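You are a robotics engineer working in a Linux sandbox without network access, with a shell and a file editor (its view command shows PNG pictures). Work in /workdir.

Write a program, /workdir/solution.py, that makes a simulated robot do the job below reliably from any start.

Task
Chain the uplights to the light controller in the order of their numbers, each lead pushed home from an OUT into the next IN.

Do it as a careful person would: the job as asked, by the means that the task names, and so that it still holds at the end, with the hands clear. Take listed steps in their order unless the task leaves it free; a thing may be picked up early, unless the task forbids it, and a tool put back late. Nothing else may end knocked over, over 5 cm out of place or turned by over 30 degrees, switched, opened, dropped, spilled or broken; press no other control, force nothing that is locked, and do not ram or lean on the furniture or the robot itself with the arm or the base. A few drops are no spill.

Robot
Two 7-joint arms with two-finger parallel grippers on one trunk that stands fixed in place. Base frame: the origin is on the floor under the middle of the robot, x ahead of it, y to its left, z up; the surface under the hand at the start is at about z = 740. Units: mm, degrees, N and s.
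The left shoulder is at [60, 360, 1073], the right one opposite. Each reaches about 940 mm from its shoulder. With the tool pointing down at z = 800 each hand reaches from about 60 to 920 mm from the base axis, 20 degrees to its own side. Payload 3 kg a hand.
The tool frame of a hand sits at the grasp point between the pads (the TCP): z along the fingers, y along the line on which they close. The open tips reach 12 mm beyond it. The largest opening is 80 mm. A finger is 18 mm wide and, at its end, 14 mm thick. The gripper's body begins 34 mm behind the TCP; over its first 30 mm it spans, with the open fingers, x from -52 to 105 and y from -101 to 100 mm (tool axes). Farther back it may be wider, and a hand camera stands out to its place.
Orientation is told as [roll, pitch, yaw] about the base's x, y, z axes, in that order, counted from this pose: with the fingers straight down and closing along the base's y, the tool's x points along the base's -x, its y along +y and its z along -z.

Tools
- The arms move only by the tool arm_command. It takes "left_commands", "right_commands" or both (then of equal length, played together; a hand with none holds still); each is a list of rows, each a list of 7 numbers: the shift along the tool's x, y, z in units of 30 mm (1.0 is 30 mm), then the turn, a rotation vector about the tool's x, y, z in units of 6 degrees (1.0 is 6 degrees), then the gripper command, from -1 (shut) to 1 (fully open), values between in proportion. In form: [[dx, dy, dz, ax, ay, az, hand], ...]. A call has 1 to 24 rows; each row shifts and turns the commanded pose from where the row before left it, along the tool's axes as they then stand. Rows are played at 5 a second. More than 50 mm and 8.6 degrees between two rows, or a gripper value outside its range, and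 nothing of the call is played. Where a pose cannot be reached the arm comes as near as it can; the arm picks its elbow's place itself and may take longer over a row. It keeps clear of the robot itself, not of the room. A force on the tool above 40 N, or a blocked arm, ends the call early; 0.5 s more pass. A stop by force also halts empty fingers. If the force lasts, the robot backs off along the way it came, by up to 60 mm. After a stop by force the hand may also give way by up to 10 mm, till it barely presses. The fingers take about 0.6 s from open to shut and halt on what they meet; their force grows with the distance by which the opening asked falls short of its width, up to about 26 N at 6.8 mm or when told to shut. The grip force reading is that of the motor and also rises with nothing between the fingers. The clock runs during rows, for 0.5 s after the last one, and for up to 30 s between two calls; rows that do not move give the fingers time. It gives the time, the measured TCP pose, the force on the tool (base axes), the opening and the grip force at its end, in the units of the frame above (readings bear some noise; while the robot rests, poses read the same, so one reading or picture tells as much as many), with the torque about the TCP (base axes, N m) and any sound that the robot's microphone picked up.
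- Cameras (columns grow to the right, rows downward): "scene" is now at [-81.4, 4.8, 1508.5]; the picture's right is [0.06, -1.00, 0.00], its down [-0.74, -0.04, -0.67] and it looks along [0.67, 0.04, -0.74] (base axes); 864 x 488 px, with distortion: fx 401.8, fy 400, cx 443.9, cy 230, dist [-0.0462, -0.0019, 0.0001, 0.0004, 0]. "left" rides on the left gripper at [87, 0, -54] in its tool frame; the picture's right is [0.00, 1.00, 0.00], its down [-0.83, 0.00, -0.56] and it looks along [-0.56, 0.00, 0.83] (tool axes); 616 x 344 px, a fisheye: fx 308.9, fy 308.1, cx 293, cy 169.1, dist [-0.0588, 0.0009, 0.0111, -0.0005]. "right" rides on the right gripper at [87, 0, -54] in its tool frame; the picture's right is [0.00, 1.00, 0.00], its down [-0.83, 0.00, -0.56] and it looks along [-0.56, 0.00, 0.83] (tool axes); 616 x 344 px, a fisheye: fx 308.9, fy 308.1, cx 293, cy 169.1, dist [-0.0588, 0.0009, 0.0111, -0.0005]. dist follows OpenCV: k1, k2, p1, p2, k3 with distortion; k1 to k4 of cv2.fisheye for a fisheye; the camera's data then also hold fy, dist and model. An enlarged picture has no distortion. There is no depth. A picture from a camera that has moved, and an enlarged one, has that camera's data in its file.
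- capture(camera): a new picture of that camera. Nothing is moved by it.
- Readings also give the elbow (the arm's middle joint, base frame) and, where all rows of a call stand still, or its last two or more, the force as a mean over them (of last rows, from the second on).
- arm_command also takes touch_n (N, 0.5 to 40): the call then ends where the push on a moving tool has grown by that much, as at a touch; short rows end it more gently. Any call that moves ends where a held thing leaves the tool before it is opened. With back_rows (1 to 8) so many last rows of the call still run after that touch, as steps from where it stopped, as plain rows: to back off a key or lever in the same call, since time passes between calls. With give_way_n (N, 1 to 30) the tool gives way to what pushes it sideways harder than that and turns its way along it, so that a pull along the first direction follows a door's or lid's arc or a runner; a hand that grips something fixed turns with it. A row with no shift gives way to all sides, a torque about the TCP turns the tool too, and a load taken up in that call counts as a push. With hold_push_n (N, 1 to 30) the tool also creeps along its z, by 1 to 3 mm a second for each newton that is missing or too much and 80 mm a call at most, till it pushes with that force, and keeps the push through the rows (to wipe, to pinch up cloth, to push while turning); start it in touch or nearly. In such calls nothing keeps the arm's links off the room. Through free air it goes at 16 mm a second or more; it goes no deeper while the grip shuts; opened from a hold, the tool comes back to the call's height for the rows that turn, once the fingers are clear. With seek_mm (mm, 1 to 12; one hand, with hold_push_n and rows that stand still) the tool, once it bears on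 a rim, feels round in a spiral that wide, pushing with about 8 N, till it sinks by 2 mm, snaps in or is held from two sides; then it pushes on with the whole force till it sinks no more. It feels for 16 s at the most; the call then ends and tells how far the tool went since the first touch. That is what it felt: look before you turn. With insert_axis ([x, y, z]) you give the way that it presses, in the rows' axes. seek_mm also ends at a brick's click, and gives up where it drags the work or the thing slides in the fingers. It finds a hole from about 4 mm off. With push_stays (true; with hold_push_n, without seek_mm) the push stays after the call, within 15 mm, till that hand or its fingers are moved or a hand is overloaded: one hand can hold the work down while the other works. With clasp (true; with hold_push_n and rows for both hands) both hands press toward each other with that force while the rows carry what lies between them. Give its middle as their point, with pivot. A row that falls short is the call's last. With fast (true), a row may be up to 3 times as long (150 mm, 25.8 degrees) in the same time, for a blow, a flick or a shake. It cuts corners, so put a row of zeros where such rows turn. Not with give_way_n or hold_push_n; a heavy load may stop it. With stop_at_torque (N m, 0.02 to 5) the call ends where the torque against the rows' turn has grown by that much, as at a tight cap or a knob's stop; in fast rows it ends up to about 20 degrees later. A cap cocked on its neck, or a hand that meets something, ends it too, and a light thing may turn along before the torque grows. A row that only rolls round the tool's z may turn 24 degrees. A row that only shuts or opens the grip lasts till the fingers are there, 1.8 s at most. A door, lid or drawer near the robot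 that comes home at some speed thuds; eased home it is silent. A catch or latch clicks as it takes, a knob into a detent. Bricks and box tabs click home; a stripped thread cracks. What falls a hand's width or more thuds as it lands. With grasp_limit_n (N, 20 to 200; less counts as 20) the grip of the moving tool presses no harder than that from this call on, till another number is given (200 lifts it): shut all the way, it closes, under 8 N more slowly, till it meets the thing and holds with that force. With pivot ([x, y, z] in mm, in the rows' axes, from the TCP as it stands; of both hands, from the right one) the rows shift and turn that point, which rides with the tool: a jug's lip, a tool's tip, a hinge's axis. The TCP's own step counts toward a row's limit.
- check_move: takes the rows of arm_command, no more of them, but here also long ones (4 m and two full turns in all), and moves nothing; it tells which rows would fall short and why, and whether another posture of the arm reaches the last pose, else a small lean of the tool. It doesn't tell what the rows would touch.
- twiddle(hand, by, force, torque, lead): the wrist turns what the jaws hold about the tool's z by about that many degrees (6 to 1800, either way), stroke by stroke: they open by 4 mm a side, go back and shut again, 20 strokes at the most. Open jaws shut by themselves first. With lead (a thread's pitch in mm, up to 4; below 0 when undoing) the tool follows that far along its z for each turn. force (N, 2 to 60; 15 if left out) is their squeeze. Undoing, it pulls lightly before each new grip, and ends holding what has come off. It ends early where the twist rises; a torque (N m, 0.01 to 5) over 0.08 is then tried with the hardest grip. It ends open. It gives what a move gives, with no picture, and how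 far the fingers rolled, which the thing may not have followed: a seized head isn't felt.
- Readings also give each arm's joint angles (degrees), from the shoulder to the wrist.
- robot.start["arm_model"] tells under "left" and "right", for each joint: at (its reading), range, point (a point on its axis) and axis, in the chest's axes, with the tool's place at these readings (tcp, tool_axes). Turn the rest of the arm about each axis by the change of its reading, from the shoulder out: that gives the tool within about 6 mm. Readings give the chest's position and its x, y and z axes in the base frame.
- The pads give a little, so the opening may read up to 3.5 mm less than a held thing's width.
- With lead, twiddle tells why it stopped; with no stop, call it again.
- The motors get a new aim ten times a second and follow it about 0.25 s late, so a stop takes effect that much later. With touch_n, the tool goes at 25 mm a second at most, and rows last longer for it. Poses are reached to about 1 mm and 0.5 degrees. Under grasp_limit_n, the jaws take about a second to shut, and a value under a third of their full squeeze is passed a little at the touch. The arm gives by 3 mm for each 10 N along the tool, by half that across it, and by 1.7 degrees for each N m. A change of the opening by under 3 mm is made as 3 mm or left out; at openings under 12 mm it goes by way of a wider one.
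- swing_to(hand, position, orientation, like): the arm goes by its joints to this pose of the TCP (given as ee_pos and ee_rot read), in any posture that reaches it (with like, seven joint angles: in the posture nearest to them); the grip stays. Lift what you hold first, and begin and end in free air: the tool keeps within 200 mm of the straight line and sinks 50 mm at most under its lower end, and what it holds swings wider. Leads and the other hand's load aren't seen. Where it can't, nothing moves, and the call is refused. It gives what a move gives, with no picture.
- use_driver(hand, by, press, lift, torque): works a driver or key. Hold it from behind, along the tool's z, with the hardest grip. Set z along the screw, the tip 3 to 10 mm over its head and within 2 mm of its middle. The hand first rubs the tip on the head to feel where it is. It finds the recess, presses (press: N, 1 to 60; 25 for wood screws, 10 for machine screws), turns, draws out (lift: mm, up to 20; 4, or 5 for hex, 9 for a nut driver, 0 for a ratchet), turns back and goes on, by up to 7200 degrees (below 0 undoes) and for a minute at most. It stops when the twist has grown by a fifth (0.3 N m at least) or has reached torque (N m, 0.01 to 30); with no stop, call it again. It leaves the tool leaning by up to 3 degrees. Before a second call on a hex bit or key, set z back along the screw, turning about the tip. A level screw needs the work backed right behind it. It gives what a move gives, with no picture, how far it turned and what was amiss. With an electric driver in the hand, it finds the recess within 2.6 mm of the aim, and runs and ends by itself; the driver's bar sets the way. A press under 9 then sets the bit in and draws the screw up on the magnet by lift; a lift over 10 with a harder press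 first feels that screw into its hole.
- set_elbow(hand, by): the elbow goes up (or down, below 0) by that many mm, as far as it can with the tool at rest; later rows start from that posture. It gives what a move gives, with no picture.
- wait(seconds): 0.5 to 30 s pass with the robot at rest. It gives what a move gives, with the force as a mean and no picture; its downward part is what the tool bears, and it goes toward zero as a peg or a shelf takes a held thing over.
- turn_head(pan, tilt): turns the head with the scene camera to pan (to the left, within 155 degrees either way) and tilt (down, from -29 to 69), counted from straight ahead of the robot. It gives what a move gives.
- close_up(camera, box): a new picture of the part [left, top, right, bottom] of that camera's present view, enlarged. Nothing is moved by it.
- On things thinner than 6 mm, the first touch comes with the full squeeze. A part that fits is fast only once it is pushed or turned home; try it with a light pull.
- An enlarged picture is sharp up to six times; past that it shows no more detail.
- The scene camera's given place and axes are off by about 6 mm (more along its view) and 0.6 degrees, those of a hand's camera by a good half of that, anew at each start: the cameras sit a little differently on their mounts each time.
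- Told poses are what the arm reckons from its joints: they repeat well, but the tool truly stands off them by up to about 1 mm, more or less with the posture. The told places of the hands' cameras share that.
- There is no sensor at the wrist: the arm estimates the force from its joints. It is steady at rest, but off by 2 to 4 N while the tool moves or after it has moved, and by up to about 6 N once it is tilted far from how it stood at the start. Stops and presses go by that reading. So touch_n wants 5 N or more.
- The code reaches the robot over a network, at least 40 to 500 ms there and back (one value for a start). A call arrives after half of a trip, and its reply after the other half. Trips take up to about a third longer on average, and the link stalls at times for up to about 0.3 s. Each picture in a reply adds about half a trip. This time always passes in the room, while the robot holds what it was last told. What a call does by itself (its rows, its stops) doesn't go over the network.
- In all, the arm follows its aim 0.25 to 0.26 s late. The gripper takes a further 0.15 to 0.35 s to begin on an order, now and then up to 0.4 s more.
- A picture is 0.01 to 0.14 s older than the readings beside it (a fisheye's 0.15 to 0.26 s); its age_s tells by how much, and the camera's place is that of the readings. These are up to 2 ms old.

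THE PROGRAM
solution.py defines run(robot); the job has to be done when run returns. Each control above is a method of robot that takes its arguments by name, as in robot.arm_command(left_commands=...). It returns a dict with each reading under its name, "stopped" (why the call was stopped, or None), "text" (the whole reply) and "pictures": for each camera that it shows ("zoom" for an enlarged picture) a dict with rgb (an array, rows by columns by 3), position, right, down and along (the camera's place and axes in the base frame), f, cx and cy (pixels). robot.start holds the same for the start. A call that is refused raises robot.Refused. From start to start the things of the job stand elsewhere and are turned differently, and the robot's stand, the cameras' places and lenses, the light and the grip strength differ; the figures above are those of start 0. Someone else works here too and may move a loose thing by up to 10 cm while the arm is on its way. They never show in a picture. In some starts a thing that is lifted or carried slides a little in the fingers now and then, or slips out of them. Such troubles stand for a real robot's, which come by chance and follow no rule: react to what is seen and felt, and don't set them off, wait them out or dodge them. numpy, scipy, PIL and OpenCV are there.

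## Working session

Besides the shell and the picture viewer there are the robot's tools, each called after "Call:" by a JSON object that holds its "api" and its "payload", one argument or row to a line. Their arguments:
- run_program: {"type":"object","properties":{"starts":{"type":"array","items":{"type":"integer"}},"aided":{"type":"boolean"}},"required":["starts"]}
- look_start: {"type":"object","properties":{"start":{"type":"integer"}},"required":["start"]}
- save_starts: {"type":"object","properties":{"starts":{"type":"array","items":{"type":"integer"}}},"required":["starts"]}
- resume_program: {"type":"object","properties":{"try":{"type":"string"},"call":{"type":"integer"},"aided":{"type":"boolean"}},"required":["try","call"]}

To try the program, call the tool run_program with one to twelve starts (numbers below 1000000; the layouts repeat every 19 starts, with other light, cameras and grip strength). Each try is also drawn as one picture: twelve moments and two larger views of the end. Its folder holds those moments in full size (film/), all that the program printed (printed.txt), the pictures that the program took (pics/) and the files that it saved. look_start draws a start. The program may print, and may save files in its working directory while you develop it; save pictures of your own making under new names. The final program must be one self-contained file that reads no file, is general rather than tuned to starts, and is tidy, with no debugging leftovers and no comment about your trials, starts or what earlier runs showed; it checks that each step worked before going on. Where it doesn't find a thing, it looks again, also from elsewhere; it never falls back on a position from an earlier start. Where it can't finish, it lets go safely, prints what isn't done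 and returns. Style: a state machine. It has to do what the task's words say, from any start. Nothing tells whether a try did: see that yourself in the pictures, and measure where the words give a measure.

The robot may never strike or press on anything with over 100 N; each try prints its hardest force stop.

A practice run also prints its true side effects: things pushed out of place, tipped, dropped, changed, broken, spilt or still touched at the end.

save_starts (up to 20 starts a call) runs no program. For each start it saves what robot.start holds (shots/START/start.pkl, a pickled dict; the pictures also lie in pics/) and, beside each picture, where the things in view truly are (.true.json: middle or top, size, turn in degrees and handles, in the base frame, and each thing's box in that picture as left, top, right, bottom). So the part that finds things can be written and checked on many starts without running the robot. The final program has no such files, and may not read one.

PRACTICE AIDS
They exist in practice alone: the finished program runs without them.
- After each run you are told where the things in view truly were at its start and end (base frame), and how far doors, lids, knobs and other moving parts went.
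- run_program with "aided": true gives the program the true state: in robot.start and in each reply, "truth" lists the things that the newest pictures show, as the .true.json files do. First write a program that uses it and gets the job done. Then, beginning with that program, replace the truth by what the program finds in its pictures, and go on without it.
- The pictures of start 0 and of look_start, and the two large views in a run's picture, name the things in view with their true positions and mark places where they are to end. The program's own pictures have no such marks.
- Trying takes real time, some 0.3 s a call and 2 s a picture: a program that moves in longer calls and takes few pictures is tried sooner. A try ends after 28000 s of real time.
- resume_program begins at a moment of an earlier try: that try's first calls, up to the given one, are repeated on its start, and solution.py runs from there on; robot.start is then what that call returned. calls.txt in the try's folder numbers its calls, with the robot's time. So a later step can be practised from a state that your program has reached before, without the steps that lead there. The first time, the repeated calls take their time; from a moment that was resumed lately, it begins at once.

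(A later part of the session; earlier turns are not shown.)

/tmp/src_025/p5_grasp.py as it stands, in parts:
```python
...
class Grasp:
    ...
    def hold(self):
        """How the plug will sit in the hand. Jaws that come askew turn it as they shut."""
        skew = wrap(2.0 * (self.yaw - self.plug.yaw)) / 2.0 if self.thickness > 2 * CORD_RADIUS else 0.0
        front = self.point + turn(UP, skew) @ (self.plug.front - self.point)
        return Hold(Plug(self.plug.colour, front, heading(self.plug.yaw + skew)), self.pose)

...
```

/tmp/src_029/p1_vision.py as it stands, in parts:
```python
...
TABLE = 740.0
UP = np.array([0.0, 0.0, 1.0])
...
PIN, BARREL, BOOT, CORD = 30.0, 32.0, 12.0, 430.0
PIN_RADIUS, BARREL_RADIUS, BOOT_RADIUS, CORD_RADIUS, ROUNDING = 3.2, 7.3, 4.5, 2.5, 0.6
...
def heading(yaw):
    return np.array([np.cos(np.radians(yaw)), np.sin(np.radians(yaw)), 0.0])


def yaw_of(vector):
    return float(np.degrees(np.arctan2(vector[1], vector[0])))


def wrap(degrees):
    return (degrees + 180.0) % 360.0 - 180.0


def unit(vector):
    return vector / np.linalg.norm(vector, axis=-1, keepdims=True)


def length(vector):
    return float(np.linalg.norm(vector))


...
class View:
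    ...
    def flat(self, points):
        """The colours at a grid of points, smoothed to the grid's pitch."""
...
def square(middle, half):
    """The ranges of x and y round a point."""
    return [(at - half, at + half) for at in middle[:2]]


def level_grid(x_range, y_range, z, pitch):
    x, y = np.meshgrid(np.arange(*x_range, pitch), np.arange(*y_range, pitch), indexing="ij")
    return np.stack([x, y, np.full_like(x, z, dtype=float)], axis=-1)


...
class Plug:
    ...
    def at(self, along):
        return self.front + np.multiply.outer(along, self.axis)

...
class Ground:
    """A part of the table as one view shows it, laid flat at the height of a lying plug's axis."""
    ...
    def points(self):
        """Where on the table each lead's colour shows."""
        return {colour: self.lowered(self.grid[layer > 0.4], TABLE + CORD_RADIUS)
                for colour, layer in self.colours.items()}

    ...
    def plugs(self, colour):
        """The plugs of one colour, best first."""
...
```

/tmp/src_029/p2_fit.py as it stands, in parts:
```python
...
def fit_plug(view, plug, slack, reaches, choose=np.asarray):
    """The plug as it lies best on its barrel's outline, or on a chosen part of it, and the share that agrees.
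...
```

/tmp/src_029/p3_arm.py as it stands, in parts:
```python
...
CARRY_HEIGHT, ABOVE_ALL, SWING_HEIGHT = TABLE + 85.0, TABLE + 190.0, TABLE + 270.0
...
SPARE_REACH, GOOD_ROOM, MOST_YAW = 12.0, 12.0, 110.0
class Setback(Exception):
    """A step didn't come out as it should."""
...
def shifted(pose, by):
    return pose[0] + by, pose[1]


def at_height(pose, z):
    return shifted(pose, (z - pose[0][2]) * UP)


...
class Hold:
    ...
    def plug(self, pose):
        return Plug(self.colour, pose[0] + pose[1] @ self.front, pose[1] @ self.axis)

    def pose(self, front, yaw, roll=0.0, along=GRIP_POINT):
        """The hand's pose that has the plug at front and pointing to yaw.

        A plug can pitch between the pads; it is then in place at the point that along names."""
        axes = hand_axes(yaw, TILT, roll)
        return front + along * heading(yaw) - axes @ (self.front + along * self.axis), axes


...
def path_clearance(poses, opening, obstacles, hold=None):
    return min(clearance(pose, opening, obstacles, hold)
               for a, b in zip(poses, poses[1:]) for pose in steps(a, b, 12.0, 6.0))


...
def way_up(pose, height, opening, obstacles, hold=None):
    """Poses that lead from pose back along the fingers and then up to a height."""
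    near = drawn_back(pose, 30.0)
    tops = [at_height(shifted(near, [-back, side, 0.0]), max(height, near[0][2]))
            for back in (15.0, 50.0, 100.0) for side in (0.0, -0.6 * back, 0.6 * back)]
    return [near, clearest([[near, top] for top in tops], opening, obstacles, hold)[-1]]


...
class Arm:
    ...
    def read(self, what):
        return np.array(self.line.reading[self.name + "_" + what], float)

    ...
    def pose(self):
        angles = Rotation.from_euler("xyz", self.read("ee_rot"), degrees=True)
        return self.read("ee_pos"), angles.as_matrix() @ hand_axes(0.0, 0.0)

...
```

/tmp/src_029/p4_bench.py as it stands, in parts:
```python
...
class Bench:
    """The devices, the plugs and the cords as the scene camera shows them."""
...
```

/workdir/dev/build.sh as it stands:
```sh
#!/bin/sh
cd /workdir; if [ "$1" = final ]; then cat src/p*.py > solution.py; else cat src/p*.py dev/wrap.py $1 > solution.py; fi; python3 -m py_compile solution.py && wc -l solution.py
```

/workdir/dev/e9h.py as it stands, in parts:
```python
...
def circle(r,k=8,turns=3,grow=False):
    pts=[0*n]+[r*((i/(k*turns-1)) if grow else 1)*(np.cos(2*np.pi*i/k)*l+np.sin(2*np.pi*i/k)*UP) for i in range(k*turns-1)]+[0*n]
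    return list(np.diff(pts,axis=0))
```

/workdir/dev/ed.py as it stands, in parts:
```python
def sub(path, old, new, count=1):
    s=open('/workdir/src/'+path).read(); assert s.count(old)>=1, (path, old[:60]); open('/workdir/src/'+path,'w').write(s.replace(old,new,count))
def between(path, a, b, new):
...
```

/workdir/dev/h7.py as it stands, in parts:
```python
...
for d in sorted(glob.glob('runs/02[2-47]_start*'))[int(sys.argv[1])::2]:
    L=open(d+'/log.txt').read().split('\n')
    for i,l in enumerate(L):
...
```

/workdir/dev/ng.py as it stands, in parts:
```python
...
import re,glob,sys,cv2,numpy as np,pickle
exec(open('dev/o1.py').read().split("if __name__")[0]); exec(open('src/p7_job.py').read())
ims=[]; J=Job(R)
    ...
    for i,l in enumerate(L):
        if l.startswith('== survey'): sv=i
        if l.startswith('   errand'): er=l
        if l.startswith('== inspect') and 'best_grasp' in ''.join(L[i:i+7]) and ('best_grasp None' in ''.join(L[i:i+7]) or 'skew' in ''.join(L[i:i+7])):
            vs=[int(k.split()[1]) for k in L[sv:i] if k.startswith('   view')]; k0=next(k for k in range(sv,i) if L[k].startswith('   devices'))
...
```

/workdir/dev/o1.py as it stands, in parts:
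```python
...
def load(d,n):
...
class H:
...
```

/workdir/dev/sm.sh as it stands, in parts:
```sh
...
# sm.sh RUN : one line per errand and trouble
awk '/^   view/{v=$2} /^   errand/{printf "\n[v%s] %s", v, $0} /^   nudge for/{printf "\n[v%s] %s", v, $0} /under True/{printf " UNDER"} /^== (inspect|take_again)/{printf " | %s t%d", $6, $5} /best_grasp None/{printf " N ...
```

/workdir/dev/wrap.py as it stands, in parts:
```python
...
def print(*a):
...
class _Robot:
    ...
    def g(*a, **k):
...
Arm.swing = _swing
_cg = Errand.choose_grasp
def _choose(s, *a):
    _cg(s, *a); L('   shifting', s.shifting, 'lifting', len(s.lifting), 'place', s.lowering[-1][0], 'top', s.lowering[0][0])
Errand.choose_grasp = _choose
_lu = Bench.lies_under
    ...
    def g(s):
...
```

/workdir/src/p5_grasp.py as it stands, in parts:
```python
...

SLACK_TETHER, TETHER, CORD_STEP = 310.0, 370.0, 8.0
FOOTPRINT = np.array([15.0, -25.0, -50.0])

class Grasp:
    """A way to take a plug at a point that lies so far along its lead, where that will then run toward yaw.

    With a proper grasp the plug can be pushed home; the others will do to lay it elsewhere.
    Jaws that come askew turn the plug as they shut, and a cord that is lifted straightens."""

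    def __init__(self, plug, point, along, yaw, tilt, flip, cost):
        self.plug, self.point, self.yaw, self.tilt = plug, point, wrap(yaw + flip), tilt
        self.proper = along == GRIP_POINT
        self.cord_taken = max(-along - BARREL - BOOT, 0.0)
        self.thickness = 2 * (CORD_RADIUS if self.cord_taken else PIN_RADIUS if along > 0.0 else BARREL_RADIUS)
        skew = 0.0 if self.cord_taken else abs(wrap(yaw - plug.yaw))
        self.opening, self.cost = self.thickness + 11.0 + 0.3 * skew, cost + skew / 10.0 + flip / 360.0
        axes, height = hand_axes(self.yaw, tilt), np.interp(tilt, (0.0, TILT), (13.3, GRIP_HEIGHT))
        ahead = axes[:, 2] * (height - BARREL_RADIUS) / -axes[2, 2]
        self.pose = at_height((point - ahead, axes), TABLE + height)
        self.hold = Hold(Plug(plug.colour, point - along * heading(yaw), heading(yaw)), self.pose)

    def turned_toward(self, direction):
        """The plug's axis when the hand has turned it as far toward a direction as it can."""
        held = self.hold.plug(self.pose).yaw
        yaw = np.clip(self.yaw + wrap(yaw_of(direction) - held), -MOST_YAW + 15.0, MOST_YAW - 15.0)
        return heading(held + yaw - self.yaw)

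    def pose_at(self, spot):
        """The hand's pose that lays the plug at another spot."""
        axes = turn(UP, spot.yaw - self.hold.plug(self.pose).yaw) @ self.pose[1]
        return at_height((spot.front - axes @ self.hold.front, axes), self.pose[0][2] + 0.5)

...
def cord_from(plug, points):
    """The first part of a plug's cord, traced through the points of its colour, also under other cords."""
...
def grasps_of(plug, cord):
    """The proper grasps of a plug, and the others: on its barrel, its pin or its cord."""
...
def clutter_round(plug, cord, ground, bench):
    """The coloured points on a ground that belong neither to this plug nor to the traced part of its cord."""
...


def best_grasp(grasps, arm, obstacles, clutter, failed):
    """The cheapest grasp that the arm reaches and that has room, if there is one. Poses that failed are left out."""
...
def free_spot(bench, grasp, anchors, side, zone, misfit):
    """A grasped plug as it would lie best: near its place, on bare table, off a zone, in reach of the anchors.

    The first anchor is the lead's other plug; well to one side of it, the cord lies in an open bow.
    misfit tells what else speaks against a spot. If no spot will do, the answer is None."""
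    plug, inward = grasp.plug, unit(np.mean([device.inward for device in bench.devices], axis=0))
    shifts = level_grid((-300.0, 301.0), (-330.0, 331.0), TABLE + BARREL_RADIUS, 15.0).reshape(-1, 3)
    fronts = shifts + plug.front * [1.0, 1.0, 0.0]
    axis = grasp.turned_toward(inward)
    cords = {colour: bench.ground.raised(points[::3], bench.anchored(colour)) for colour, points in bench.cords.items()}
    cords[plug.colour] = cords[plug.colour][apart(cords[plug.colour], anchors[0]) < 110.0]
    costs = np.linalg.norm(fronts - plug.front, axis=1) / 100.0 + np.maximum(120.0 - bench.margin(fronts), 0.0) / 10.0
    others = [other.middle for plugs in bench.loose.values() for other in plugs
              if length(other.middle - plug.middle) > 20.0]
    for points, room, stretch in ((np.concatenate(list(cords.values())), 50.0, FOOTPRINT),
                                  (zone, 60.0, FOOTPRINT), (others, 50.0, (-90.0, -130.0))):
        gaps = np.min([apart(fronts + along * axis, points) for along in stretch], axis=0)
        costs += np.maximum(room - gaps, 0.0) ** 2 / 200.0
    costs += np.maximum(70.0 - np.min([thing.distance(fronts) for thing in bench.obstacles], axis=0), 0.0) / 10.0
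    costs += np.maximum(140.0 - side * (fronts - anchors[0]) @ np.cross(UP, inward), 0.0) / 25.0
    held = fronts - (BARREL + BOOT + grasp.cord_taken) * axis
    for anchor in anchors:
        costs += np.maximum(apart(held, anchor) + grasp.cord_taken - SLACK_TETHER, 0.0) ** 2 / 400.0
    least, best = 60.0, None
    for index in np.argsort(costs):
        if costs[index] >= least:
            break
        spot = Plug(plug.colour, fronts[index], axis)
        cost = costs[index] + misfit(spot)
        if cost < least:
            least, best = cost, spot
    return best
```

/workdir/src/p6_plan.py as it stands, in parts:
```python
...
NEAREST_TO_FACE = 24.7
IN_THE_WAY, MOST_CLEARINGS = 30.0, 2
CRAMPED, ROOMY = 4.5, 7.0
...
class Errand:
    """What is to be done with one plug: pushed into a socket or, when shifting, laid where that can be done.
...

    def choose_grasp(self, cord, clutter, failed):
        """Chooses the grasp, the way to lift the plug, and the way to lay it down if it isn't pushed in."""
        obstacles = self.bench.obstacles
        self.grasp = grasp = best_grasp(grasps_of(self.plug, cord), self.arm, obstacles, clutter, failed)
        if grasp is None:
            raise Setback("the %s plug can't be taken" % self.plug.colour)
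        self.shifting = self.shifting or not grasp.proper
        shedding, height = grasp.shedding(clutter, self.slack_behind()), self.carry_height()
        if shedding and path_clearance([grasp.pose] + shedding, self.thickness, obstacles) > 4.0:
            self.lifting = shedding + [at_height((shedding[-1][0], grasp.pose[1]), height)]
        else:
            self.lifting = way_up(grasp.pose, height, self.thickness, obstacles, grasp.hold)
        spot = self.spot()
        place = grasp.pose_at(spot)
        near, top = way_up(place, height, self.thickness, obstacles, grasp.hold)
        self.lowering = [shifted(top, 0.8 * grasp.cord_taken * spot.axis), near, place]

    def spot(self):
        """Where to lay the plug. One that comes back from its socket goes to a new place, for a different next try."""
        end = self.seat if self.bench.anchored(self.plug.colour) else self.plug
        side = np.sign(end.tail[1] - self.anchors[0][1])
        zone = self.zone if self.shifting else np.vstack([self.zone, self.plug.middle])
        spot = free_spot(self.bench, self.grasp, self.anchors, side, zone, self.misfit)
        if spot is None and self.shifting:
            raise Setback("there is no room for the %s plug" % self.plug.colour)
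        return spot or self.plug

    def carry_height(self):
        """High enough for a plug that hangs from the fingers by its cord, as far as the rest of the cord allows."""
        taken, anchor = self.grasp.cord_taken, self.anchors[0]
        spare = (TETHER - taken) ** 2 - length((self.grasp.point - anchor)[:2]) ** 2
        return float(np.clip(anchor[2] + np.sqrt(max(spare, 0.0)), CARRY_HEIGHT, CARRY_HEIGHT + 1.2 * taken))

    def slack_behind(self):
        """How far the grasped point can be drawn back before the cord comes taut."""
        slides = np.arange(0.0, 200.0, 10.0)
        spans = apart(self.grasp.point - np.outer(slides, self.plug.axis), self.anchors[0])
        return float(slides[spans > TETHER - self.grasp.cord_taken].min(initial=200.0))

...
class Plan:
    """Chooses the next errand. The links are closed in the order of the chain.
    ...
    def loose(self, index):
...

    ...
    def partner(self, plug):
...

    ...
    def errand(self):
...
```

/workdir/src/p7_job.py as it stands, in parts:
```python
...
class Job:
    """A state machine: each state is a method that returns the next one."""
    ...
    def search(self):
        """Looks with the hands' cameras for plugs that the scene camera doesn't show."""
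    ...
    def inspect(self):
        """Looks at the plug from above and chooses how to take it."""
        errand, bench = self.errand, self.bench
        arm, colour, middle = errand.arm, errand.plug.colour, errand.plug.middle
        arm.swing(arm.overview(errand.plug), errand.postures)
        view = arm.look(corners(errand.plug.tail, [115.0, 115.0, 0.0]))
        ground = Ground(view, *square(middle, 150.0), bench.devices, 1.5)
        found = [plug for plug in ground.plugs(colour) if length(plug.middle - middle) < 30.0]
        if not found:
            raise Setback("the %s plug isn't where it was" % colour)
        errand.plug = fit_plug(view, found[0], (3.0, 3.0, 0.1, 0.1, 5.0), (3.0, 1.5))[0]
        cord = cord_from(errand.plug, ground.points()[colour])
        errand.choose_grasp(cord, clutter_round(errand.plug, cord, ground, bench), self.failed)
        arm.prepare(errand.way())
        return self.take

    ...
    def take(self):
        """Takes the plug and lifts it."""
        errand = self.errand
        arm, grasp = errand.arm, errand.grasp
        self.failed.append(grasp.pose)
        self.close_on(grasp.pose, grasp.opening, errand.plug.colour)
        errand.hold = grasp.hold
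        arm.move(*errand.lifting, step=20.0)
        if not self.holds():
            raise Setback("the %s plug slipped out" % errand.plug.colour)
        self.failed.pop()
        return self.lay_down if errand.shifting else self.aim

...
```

```bash
cd /workdir && python3 - <<'EOF'
exec(open('dev/ed.py').read())
sub('p5_grasp.py','''SLACK_TETHER, TETHER, CORD_STEP = 310.0, 370.0, 8.0
''','''SLACK_TETHER, TETHER, CORD_STEP, STIFF_CORD = 310.0, 370.0, 8.0, 45.0
''')
sub('p5_grasp.py','''    Jaws that come askew turn the plug as they shut, and a cord that is lifted straightens."""
''','''    Jaws that come askew turn the plug as they shut, and a cord that is lifted straightens.
    A plug would dangle from a longer piece of cord and twist it, so it is then only dragged."""
''')
sub('p5_grasp.py','''        self.thickness = 2 * (CORD_RADIUS if''','''        self.drags = self.cord_taken > STIFF_CORD
        self.thickness = 2 * (CORD_RADIUS if''')
between('p5_grasp.py','''    def turned_toward(self''','''    def pose_at(self''','''    def spots(self, inward):
        """The fronts and axes that the plug can be given: turned inward as far as may be, or trailing its cord."""
        shifts = level_grid((-300.0, 301.0), (-330.0, 331.0), 0.0, 15.0).reshape(-1, 3)
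        if self.drags:
            axes = unit(self.plug.middle - self.point - shifts)
            fronts = self.point + shifts + (self.cord_taken + BOOT + BARREL) * axes
            way = ((self.plug.front - fronts) * axes).sum(axis=1)
            drawn_out = (way > 35.0) & (way < 110.0) & (axes @ unit(self.plug.middle - self.point) > 0.75)
            return fronts[drawn_out], axes[drawn_out]
        held = self.hold.plug(self.pose).yaw
        yaw = np.clip(self.yaw + wrap(yaw_of(inward) - held), -MOST_YAW + 15.0, MOST_YAW - 15.0)
        return self.plug.front + shifts, np.tile(heading(held + yaw - self.yaw), (len(shifts), 1))

''')
between('p5_grasp.py','''    shifts = level_grid((-300.0, 301.0), (-330.0, 331.0), TABLE''','''    cords = {colour''','''    fronts, axes = grasp.spots(inward)
    footprint = np.append(FOOTPRINT, FOOTPRINT[-1] - np.arange(30.0, grasp.cord_taken, 30.0))
''')
sub('p5_grasp.py','''50.0, FOOTPRINT),
                                  (zone''','''50.0, footprint),
                                  (zone''')
sub('p5_grasp.py','fronts + along * axis, points','fronts + along * axes, points')
sub('p5_grasp.py','grasp.cord_taken) * axis\n','grasp.cord_taken) * axes\n')
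sub('p5_grasp.py','Plug(plug.colour, fronts[index], axis)','Plug(plug.colour, fronts[index], axes[index])')
between('p6_plan.py','''    def choose_grasp(self''','''    def spot(self)''','''    def choose_grasp(self, cord, clutter, failed):
        """Chooses how to take the plug."""
        self.grasp = best_grasp(grasps_of(self.plug, cord), self.arm, self.bench.obstacles, clutter, failed)
        if self.grasp is None:
            raise Setback("the %s plug can't be taken" % self.plug.colour)
        self.shifting = self.shifting or not self.grasp.proper

    def choose_way(self, clutter):
        """Chooses how to lift the plug, and how to lay it down if it isn't pushed in."""
        grasp, obstacles, spot = self.grasp, self.bench.obstacles, self.spot()
        place, height = grasp.pose_at(spot), CARRY_HEIGHT + 1.2 * grasp.cord_taken
        if grasp.drags:
            self.lifting, self.lowering = [shifted(grasp.pose, 12.0 * UP)], [shifted(place, 12.0 * UP)] * 2 + [place]
            return
        shedding = grasp.shedding(clutter, self.slack_behind())
        if shedding and path_clearance([grasp.pose] + shedding, self.thickness, obstacles) > 4.0:
            self.lifting = shedding + [at_height((shedding[-1][0], grasp.pose[1]), height)]
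        else:
            self.lifting = way_up(grasp.pose, height, self.thickness, obstacles, grasp.hold)
        near, top = way_up(place, height, self.thickness, obstacles, grasp.hold)
        self.lowering = [shifted(top, 0.8 * grasp.cord_taken * spot.axis), near, place]

''')
between('p6_plan.py','''    def carry_height(self''','''    def slack_behind''','')
sub('p6_plan.py','MOST_CLEARINGS = 30.0, 2','MOST_CLEARINGS = 30.0, 3')
sub('p7_job.py','''        errand.choose_grasp(cord, clutter_round(errand.plug, cord, ground, bench), self.failed)
''','''        clutter = clutter_round(errand.plug, cord, ground, bench)
        errand.choose_grasp(cord, clutter, self.failed)
        self.failed.append(errand.grasp.pose)
        errand.choose_way(clutter)
''')
sub('p7_job.py','''        self.failed.append(grasp.pose)
''','')
sub('p7_job.py','''"""Looks at the plug from above and chooses how to take it."""''','''"""Looks at the plug from above and chooses a grasp, which counts as failed until the plug is lifted."""''')
p='dev/wrap.py'; s=open(p).read()
s=s.replace("_cg = Errand.choose_grasp","_cg = Errand.choose_way").replace("Errand.choose_grasp = _choose","Errand.choose_way = _choose").replace("'shifting', s.shifting,","'shifting', s.shifting,").replace("'top', s.lowering[0][0])","'top', s.lowering[0][0], 'DRAG' * int(s.grasp.drags))")
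open(p,'w').write(s)
EOF
awk 'length>120 {print FILENAME":"FNR": "$0}' src/*.py; sed -n '/^def free_spot/,$p' src/p5_grasp.py; cat dev/o1.py | head -30; cat dev/sum.sh
```

```text
def free_spot(bench, grasp, anchors, side, zone, misfit):
    """A grasped plug as it would lie best: near its place, on bare table, off a zone, in reach of the anchors.

    The first anchor is the lead's other plug; well to one side of it, the cord lies in an open bow.
    misfit tells what else speaks against a spot. If no spot will do, the answer is None."""
    plug, inward = grasp.plug, unit(np.mean([device.inward for device in bench.devices], axis=0))
    fronts, axes = grasp.spots(inward)
    footprint = np.append(FOOTPRINT, FOOTPRINT[-1] - np.arange(30.0, grasp.cord_taken, 30.0))
    cords = {colour: bench.ground.raised(points[::3], bench.anchored(colour)) for colour, points in bench.cords.items()}
    cords[plug.colour] = cords[plug.colour][apart(cords[plug.colour], anchors[0]) < 110.0]
    costs = np.linalg.norm(fronts - plug.front, axis=1) / 100.0 + np.maximum(120.0 - bench.margin(fronts), 0.0) / 10.0
    others = [other.middle for plugs in bench.loose.values() for other in plugs
              if length(other.middle - plug.middle) > 20.0]
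    for points, room, stretch in ((np.concatenate(list(cords.values())), 50.0, footprint),
                                  (zone, 60.0, FOOTPRINT), (others, 50.0, (-90.0, -130.0))):
        gaps = np.min([apart(fronts + along * axes, points) for along in stretch], axis=0)
        costs += np.maximum(room - gaps, 0.0) ** 2 / 200.0
    costs += np.maximum(70.0 - np.min([thing.distance(fronts) for thing in bench.obstacles], axis=0), 0.0) / 10.0
    costs += np.maximum(140.0 - side * (fronts - anchors[0]) @ np.cross(UP, inward), 0.0) / 25.0
    held = fronts - (BARREL + BOOT + grasp.cord_taken) * axes
    for anchor in anchors:
        costs += np.maximum(apart(held, anchor) + grasp.cord_taken - SLACK_TETHER, 0.0) ** 2 / 400.0
    least, best = 60.0, None
    for index in np.argsort(costs):
        if costs[index] >= least:
            break
        spot = Plug(plug.colour, fronts[index], axes[index])
        cost = costs[index] + misfit(spot)
        if cost < least:
            least, best = cost, spot
    return best
import pickle,glob,time
for f in sorted(glob.glob('src/p[1-6]*.py')): exec(open(f).read())
def load(d,n):
    x=pickle.load(open('%s/v%d.pkl'%(d,n),'rb')); return View(x['picture'],x['frame'],x['mount'])
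class R:
    Refused=KeyError
    start=pickle.load(open('shots/0/start.pkl','rb'))
class H:
    def __init__(s,*v): s.v=list(v)
    def look(s,*a): return s.v.pop(0)
if __name__=='__main__':
  d='runs/017_start0'
  for a in (11,15,19):
    j=Job(R); t=time.time(); j.bench=b=Bench(H(load(d,a),load(d,a+1)),None,None); print('bench',time.time()-t,b.wall.y,{k:b.gap(k) for k in b.plugged})
    j.snapped={(0,'OUT')}; t=time.time(); s=j.plan(); e=j.errand; print(s.__name__,e.socket,e.arm.name,np.round(e.posture),e.shifting,e.roll,e.twist,time.time()-t)
    if s==j.inspect:
      for sh in (False,True):
        e.shifting=sh; cord=cord_from(e.plug,b.cords[e.plug.colour]); t=time.time()
        e.choose_grasp(cord,others_among(b.cords,e.plug,cord),[]); print('  ',e.grasp.pose[0].round(),e.place[0].round(),[p[0].round() for p in e.lifting],e.arm.linkage.room_along(np.array(e.posture),[e.arm.overview(e.plug)]+e.way()),time.time()-t)
      print([(p[0].round(),p[1][:,2].round(2)) for p in e.grasp.shedding(np.array([e.plug.at(-5.)]*5))])
#!/bin/sh
# sum.sh RUNNO : one line per start
for d in /workdir/runs/$1_start*; do r=$(basename $d); /workdir/dev/sm.sh $r 99 | sed -E 's/\[v([0-9]+)\] nudge for \(([0-9]), .([IO])[A-Z]*.\) ([0-9N]).*cpu [0-9.]*/NUDGE\1:\2\3,\4/; s/\[v([0-9]+)\] (.)[a-z]* \[[^]]*\] [-0-9.]* \(([0-9]), .([IO])[A-Z]*.\)( aside)? \[\[.*\]\]/\1\2>\3\4\5/; s/\| (l|r)[a-z]* t[0-9]*/\1/g; s/ snap/*/; s/NOGRASP/NG/; s/ UNDER//; s/Setback in/!/' | tr '\n' ';' | sed "s/^/${r#*start}: /; s/; */; /g"; echo; done
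```

```bash
cd /workdir && cat > dev/dg.py <<'EOF'
# replays cord grasps on saved inspect views, draws the drag
import re,glob,sys,cv2,numpy as np,pickle
exec(open('dev/o1.py').read().split("if __name__")[0]); exec(open('src/p7_job.py').read())
ims=[]; J=Job(R)
for d in sorted(sum([glob.glob('runs/%s'%a) for a in sys.argv[1:]],[])):
    L=open(d+'/log.txt').read().split('\n')
    for i,l in enumerate(L):
        if l.startswith('== survey'): sv=i
        if l.startswith('   errand'): er=l
        if l.startswith('== inspect') and re.search(r'best_grasp.* 5.00 cost','\n'.join(L[i:i+7])):
            k0=next(k for k in range(sv,i) if L[k].startswith('   devices'))
            vs=[int(k.split()[1]) for k in L[sv:k0] if k.startswith('   view')][-2:]
            b=Bench(H(load(d,vs[0]),load(d,vs[1])),None,None); v=int(next(k for k in L[i:] if k.startswith('   view')).split()[1]); V=load(d,v); W=load(d,vs[0])
            col=er.split()[1]; p=np.array(er.split('[')[1].split(']')[0].split(),float); old=min(b.loose[col],key=lambda q:length(q.front[:2]-p))
            sock=eval(re.search(r"\(\d, '\w+'\)",er).group(0)); b.lies_under=lambda *a:False
            P=Plan(b,[0,0,0]); idx=P.colours.index(col)
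            e=Errand(b,old,sock,[P.partner(old).tail],P.zones[idx],'aside' in er); e.arms=J.arms; e.arm=J.arms[l.split()[5]=='right']
            G=Ground(V,*square(old.middle,150.),b.devices,1.5); f=[q for q in G.plugs(col) if length(q.middle-old.middle)<30][0]
            e.plug=q=fit_plug(V,f,(3.0,3.0,0.1,0.1,5.0),(3.0,1.5))[0]; cord=cord_from(q,G.points()[col]); cl=clutter_round(q,cord,G,b)
            e.choose_grasp(cord,cl,[]); g=e.grasp
            try: e.choose_way(cl); s=e.spot()
            except Setback as x: print(d,x); s=None
            p=q.front; S=200; grid=level_grid((p[0]-S-80,p[0]+S-80),(p[1]-S,p[1]+S),745.,1.0)[::-1,::-1]
            a=np.uint8(np.clip(W.flat(grid),0,255))[:,:,::-1].copy(); px=lambda g:(int(p[1]+S-g[1]),int(p[0]+S-80-g[0]))
            cv2.circle(a,px(g.point),5,(0,255,0),1)
            if s:
                h=s.at(-44-g.cord_taken); cv2.line(a,px(s.at(30.)),px(h),(255,0,255),1); cv2.line(a,px(s.front),px(s.at(-32.)),(255,0,255),4); cv2.circle(a,px(h),5,(255,0,255),1)
            cv2.putText(a,'%s v%d taken %d%s %s'%(d[5:].replace('_start',' '),v,g.cord_taken,' DRAG'*int(g.drags),'aside'*('aside' in er)),(3,14),0,.5,(0,255,0),1); ims.append(a)
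C=4; ims+=[ims[0]*0]*(-len(ims)%C); cv2.imwrite('v/a.png',np.vstack([np.hstack(ims[i:i+C]) for i in range(0,len(ims),C)]))
EOF
python3 dev/dg.py '025_start*' '027_start*' '028_start*' '031_start*'
```

```text
(no output)
```

View /workdir/v/a.png

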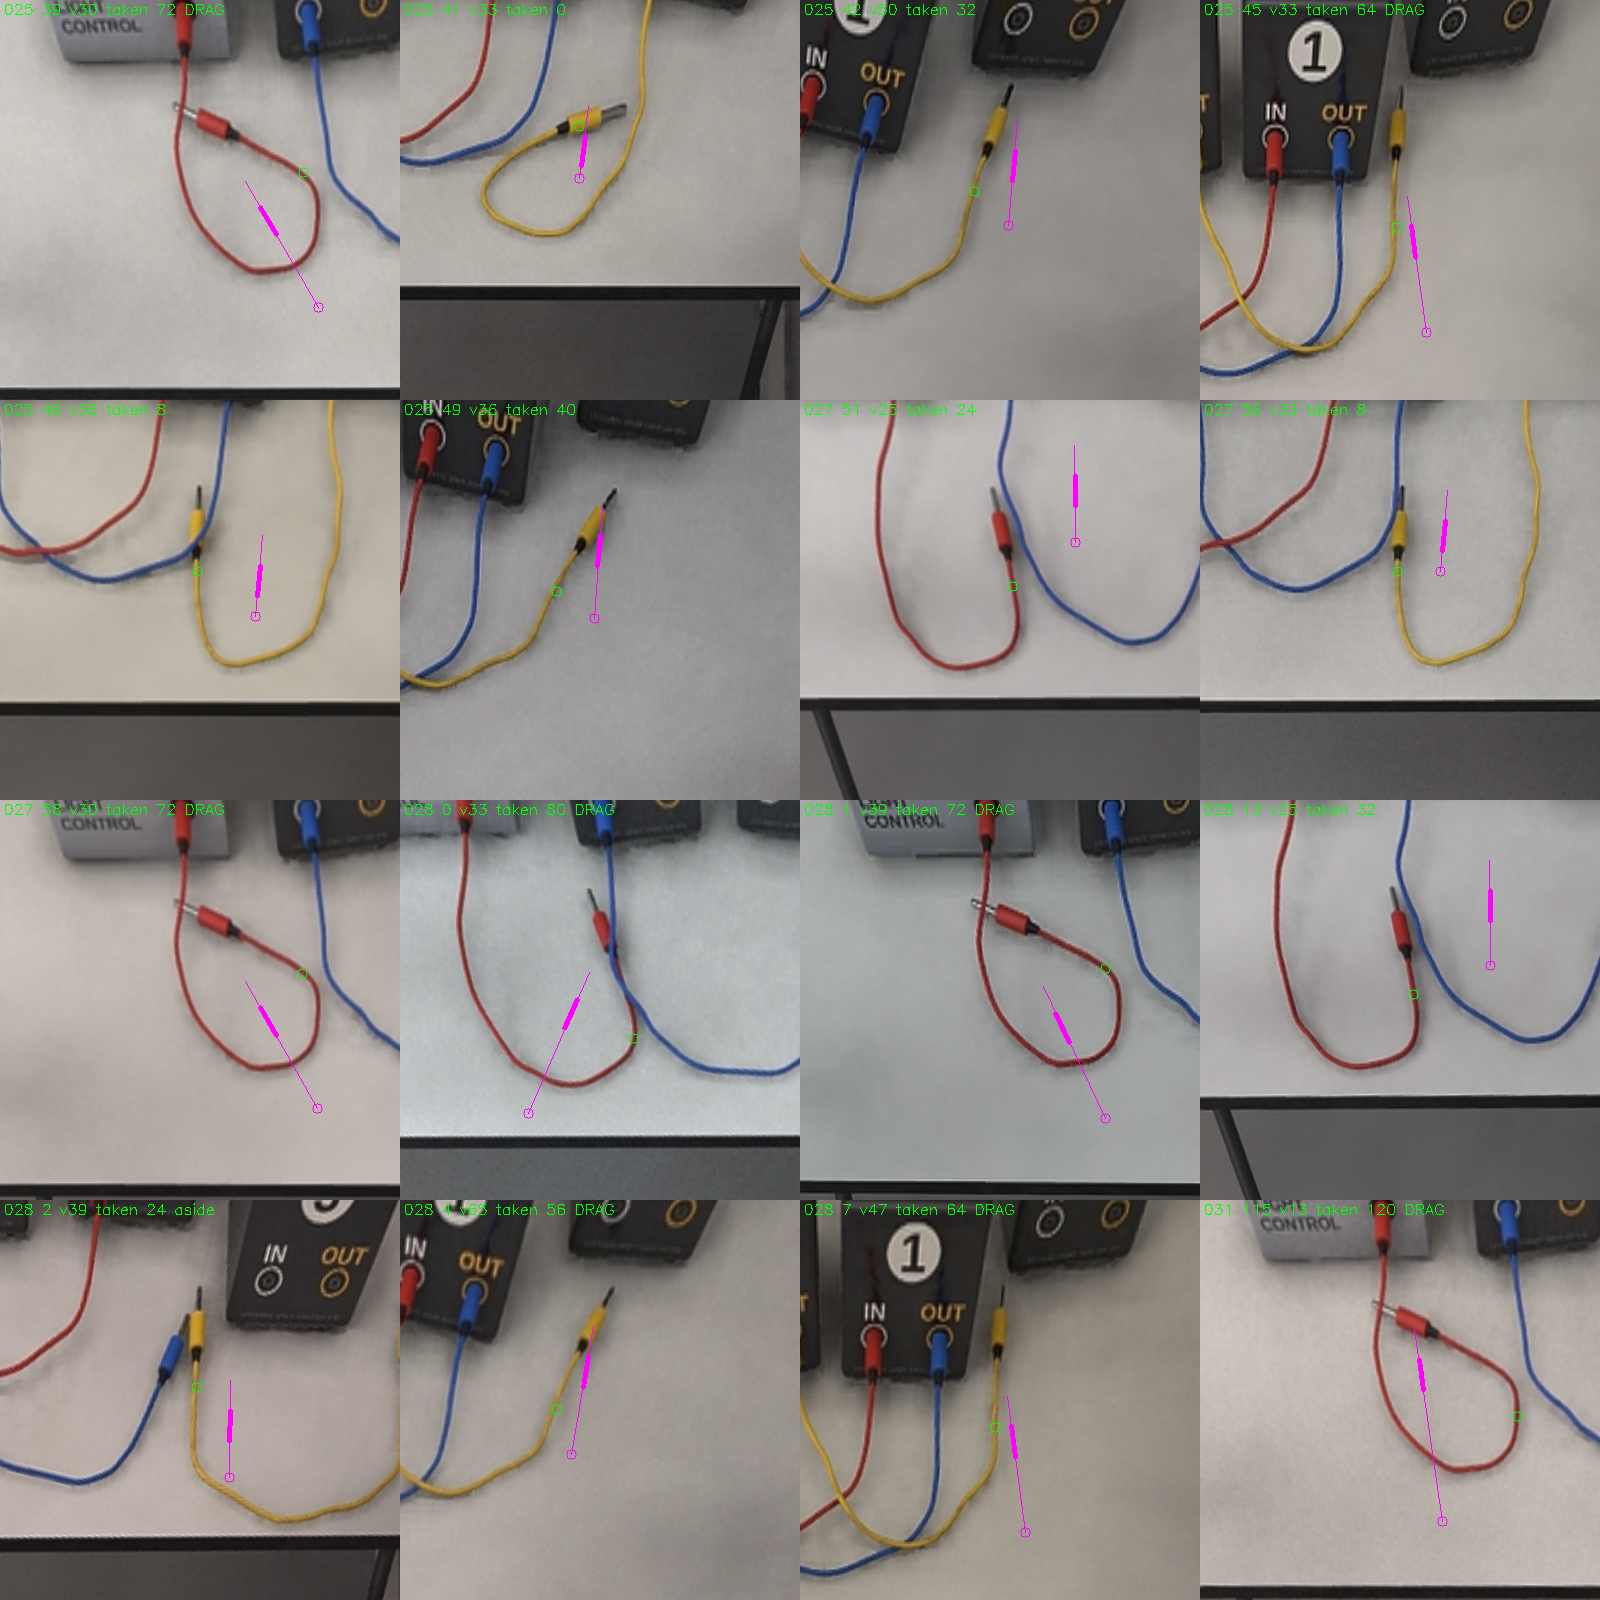

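```bash
cd /workdir && python3 - <<'EOF'
exec(open('dev/ed.py').read())
sub('p5_grasp.py','''            drawn_out = (way > 35.0) & (way < 110.0) & (axes @ unit(self.plug.middle - self.point) > 0.75)
''','''            pulls = shifts @ unit(self.point - self.plug.middle) > 0.88 * np.linalg.norm(shifts, axis=1)
            drawn_out = pulls & (way > 35.0) & (way < 110.0)
''')
EOF
python3 dev/dg.py '025_start39' '025_start45' '027_start58' '028_start[0147]' '031_start*'
```

```text
(no output)
```

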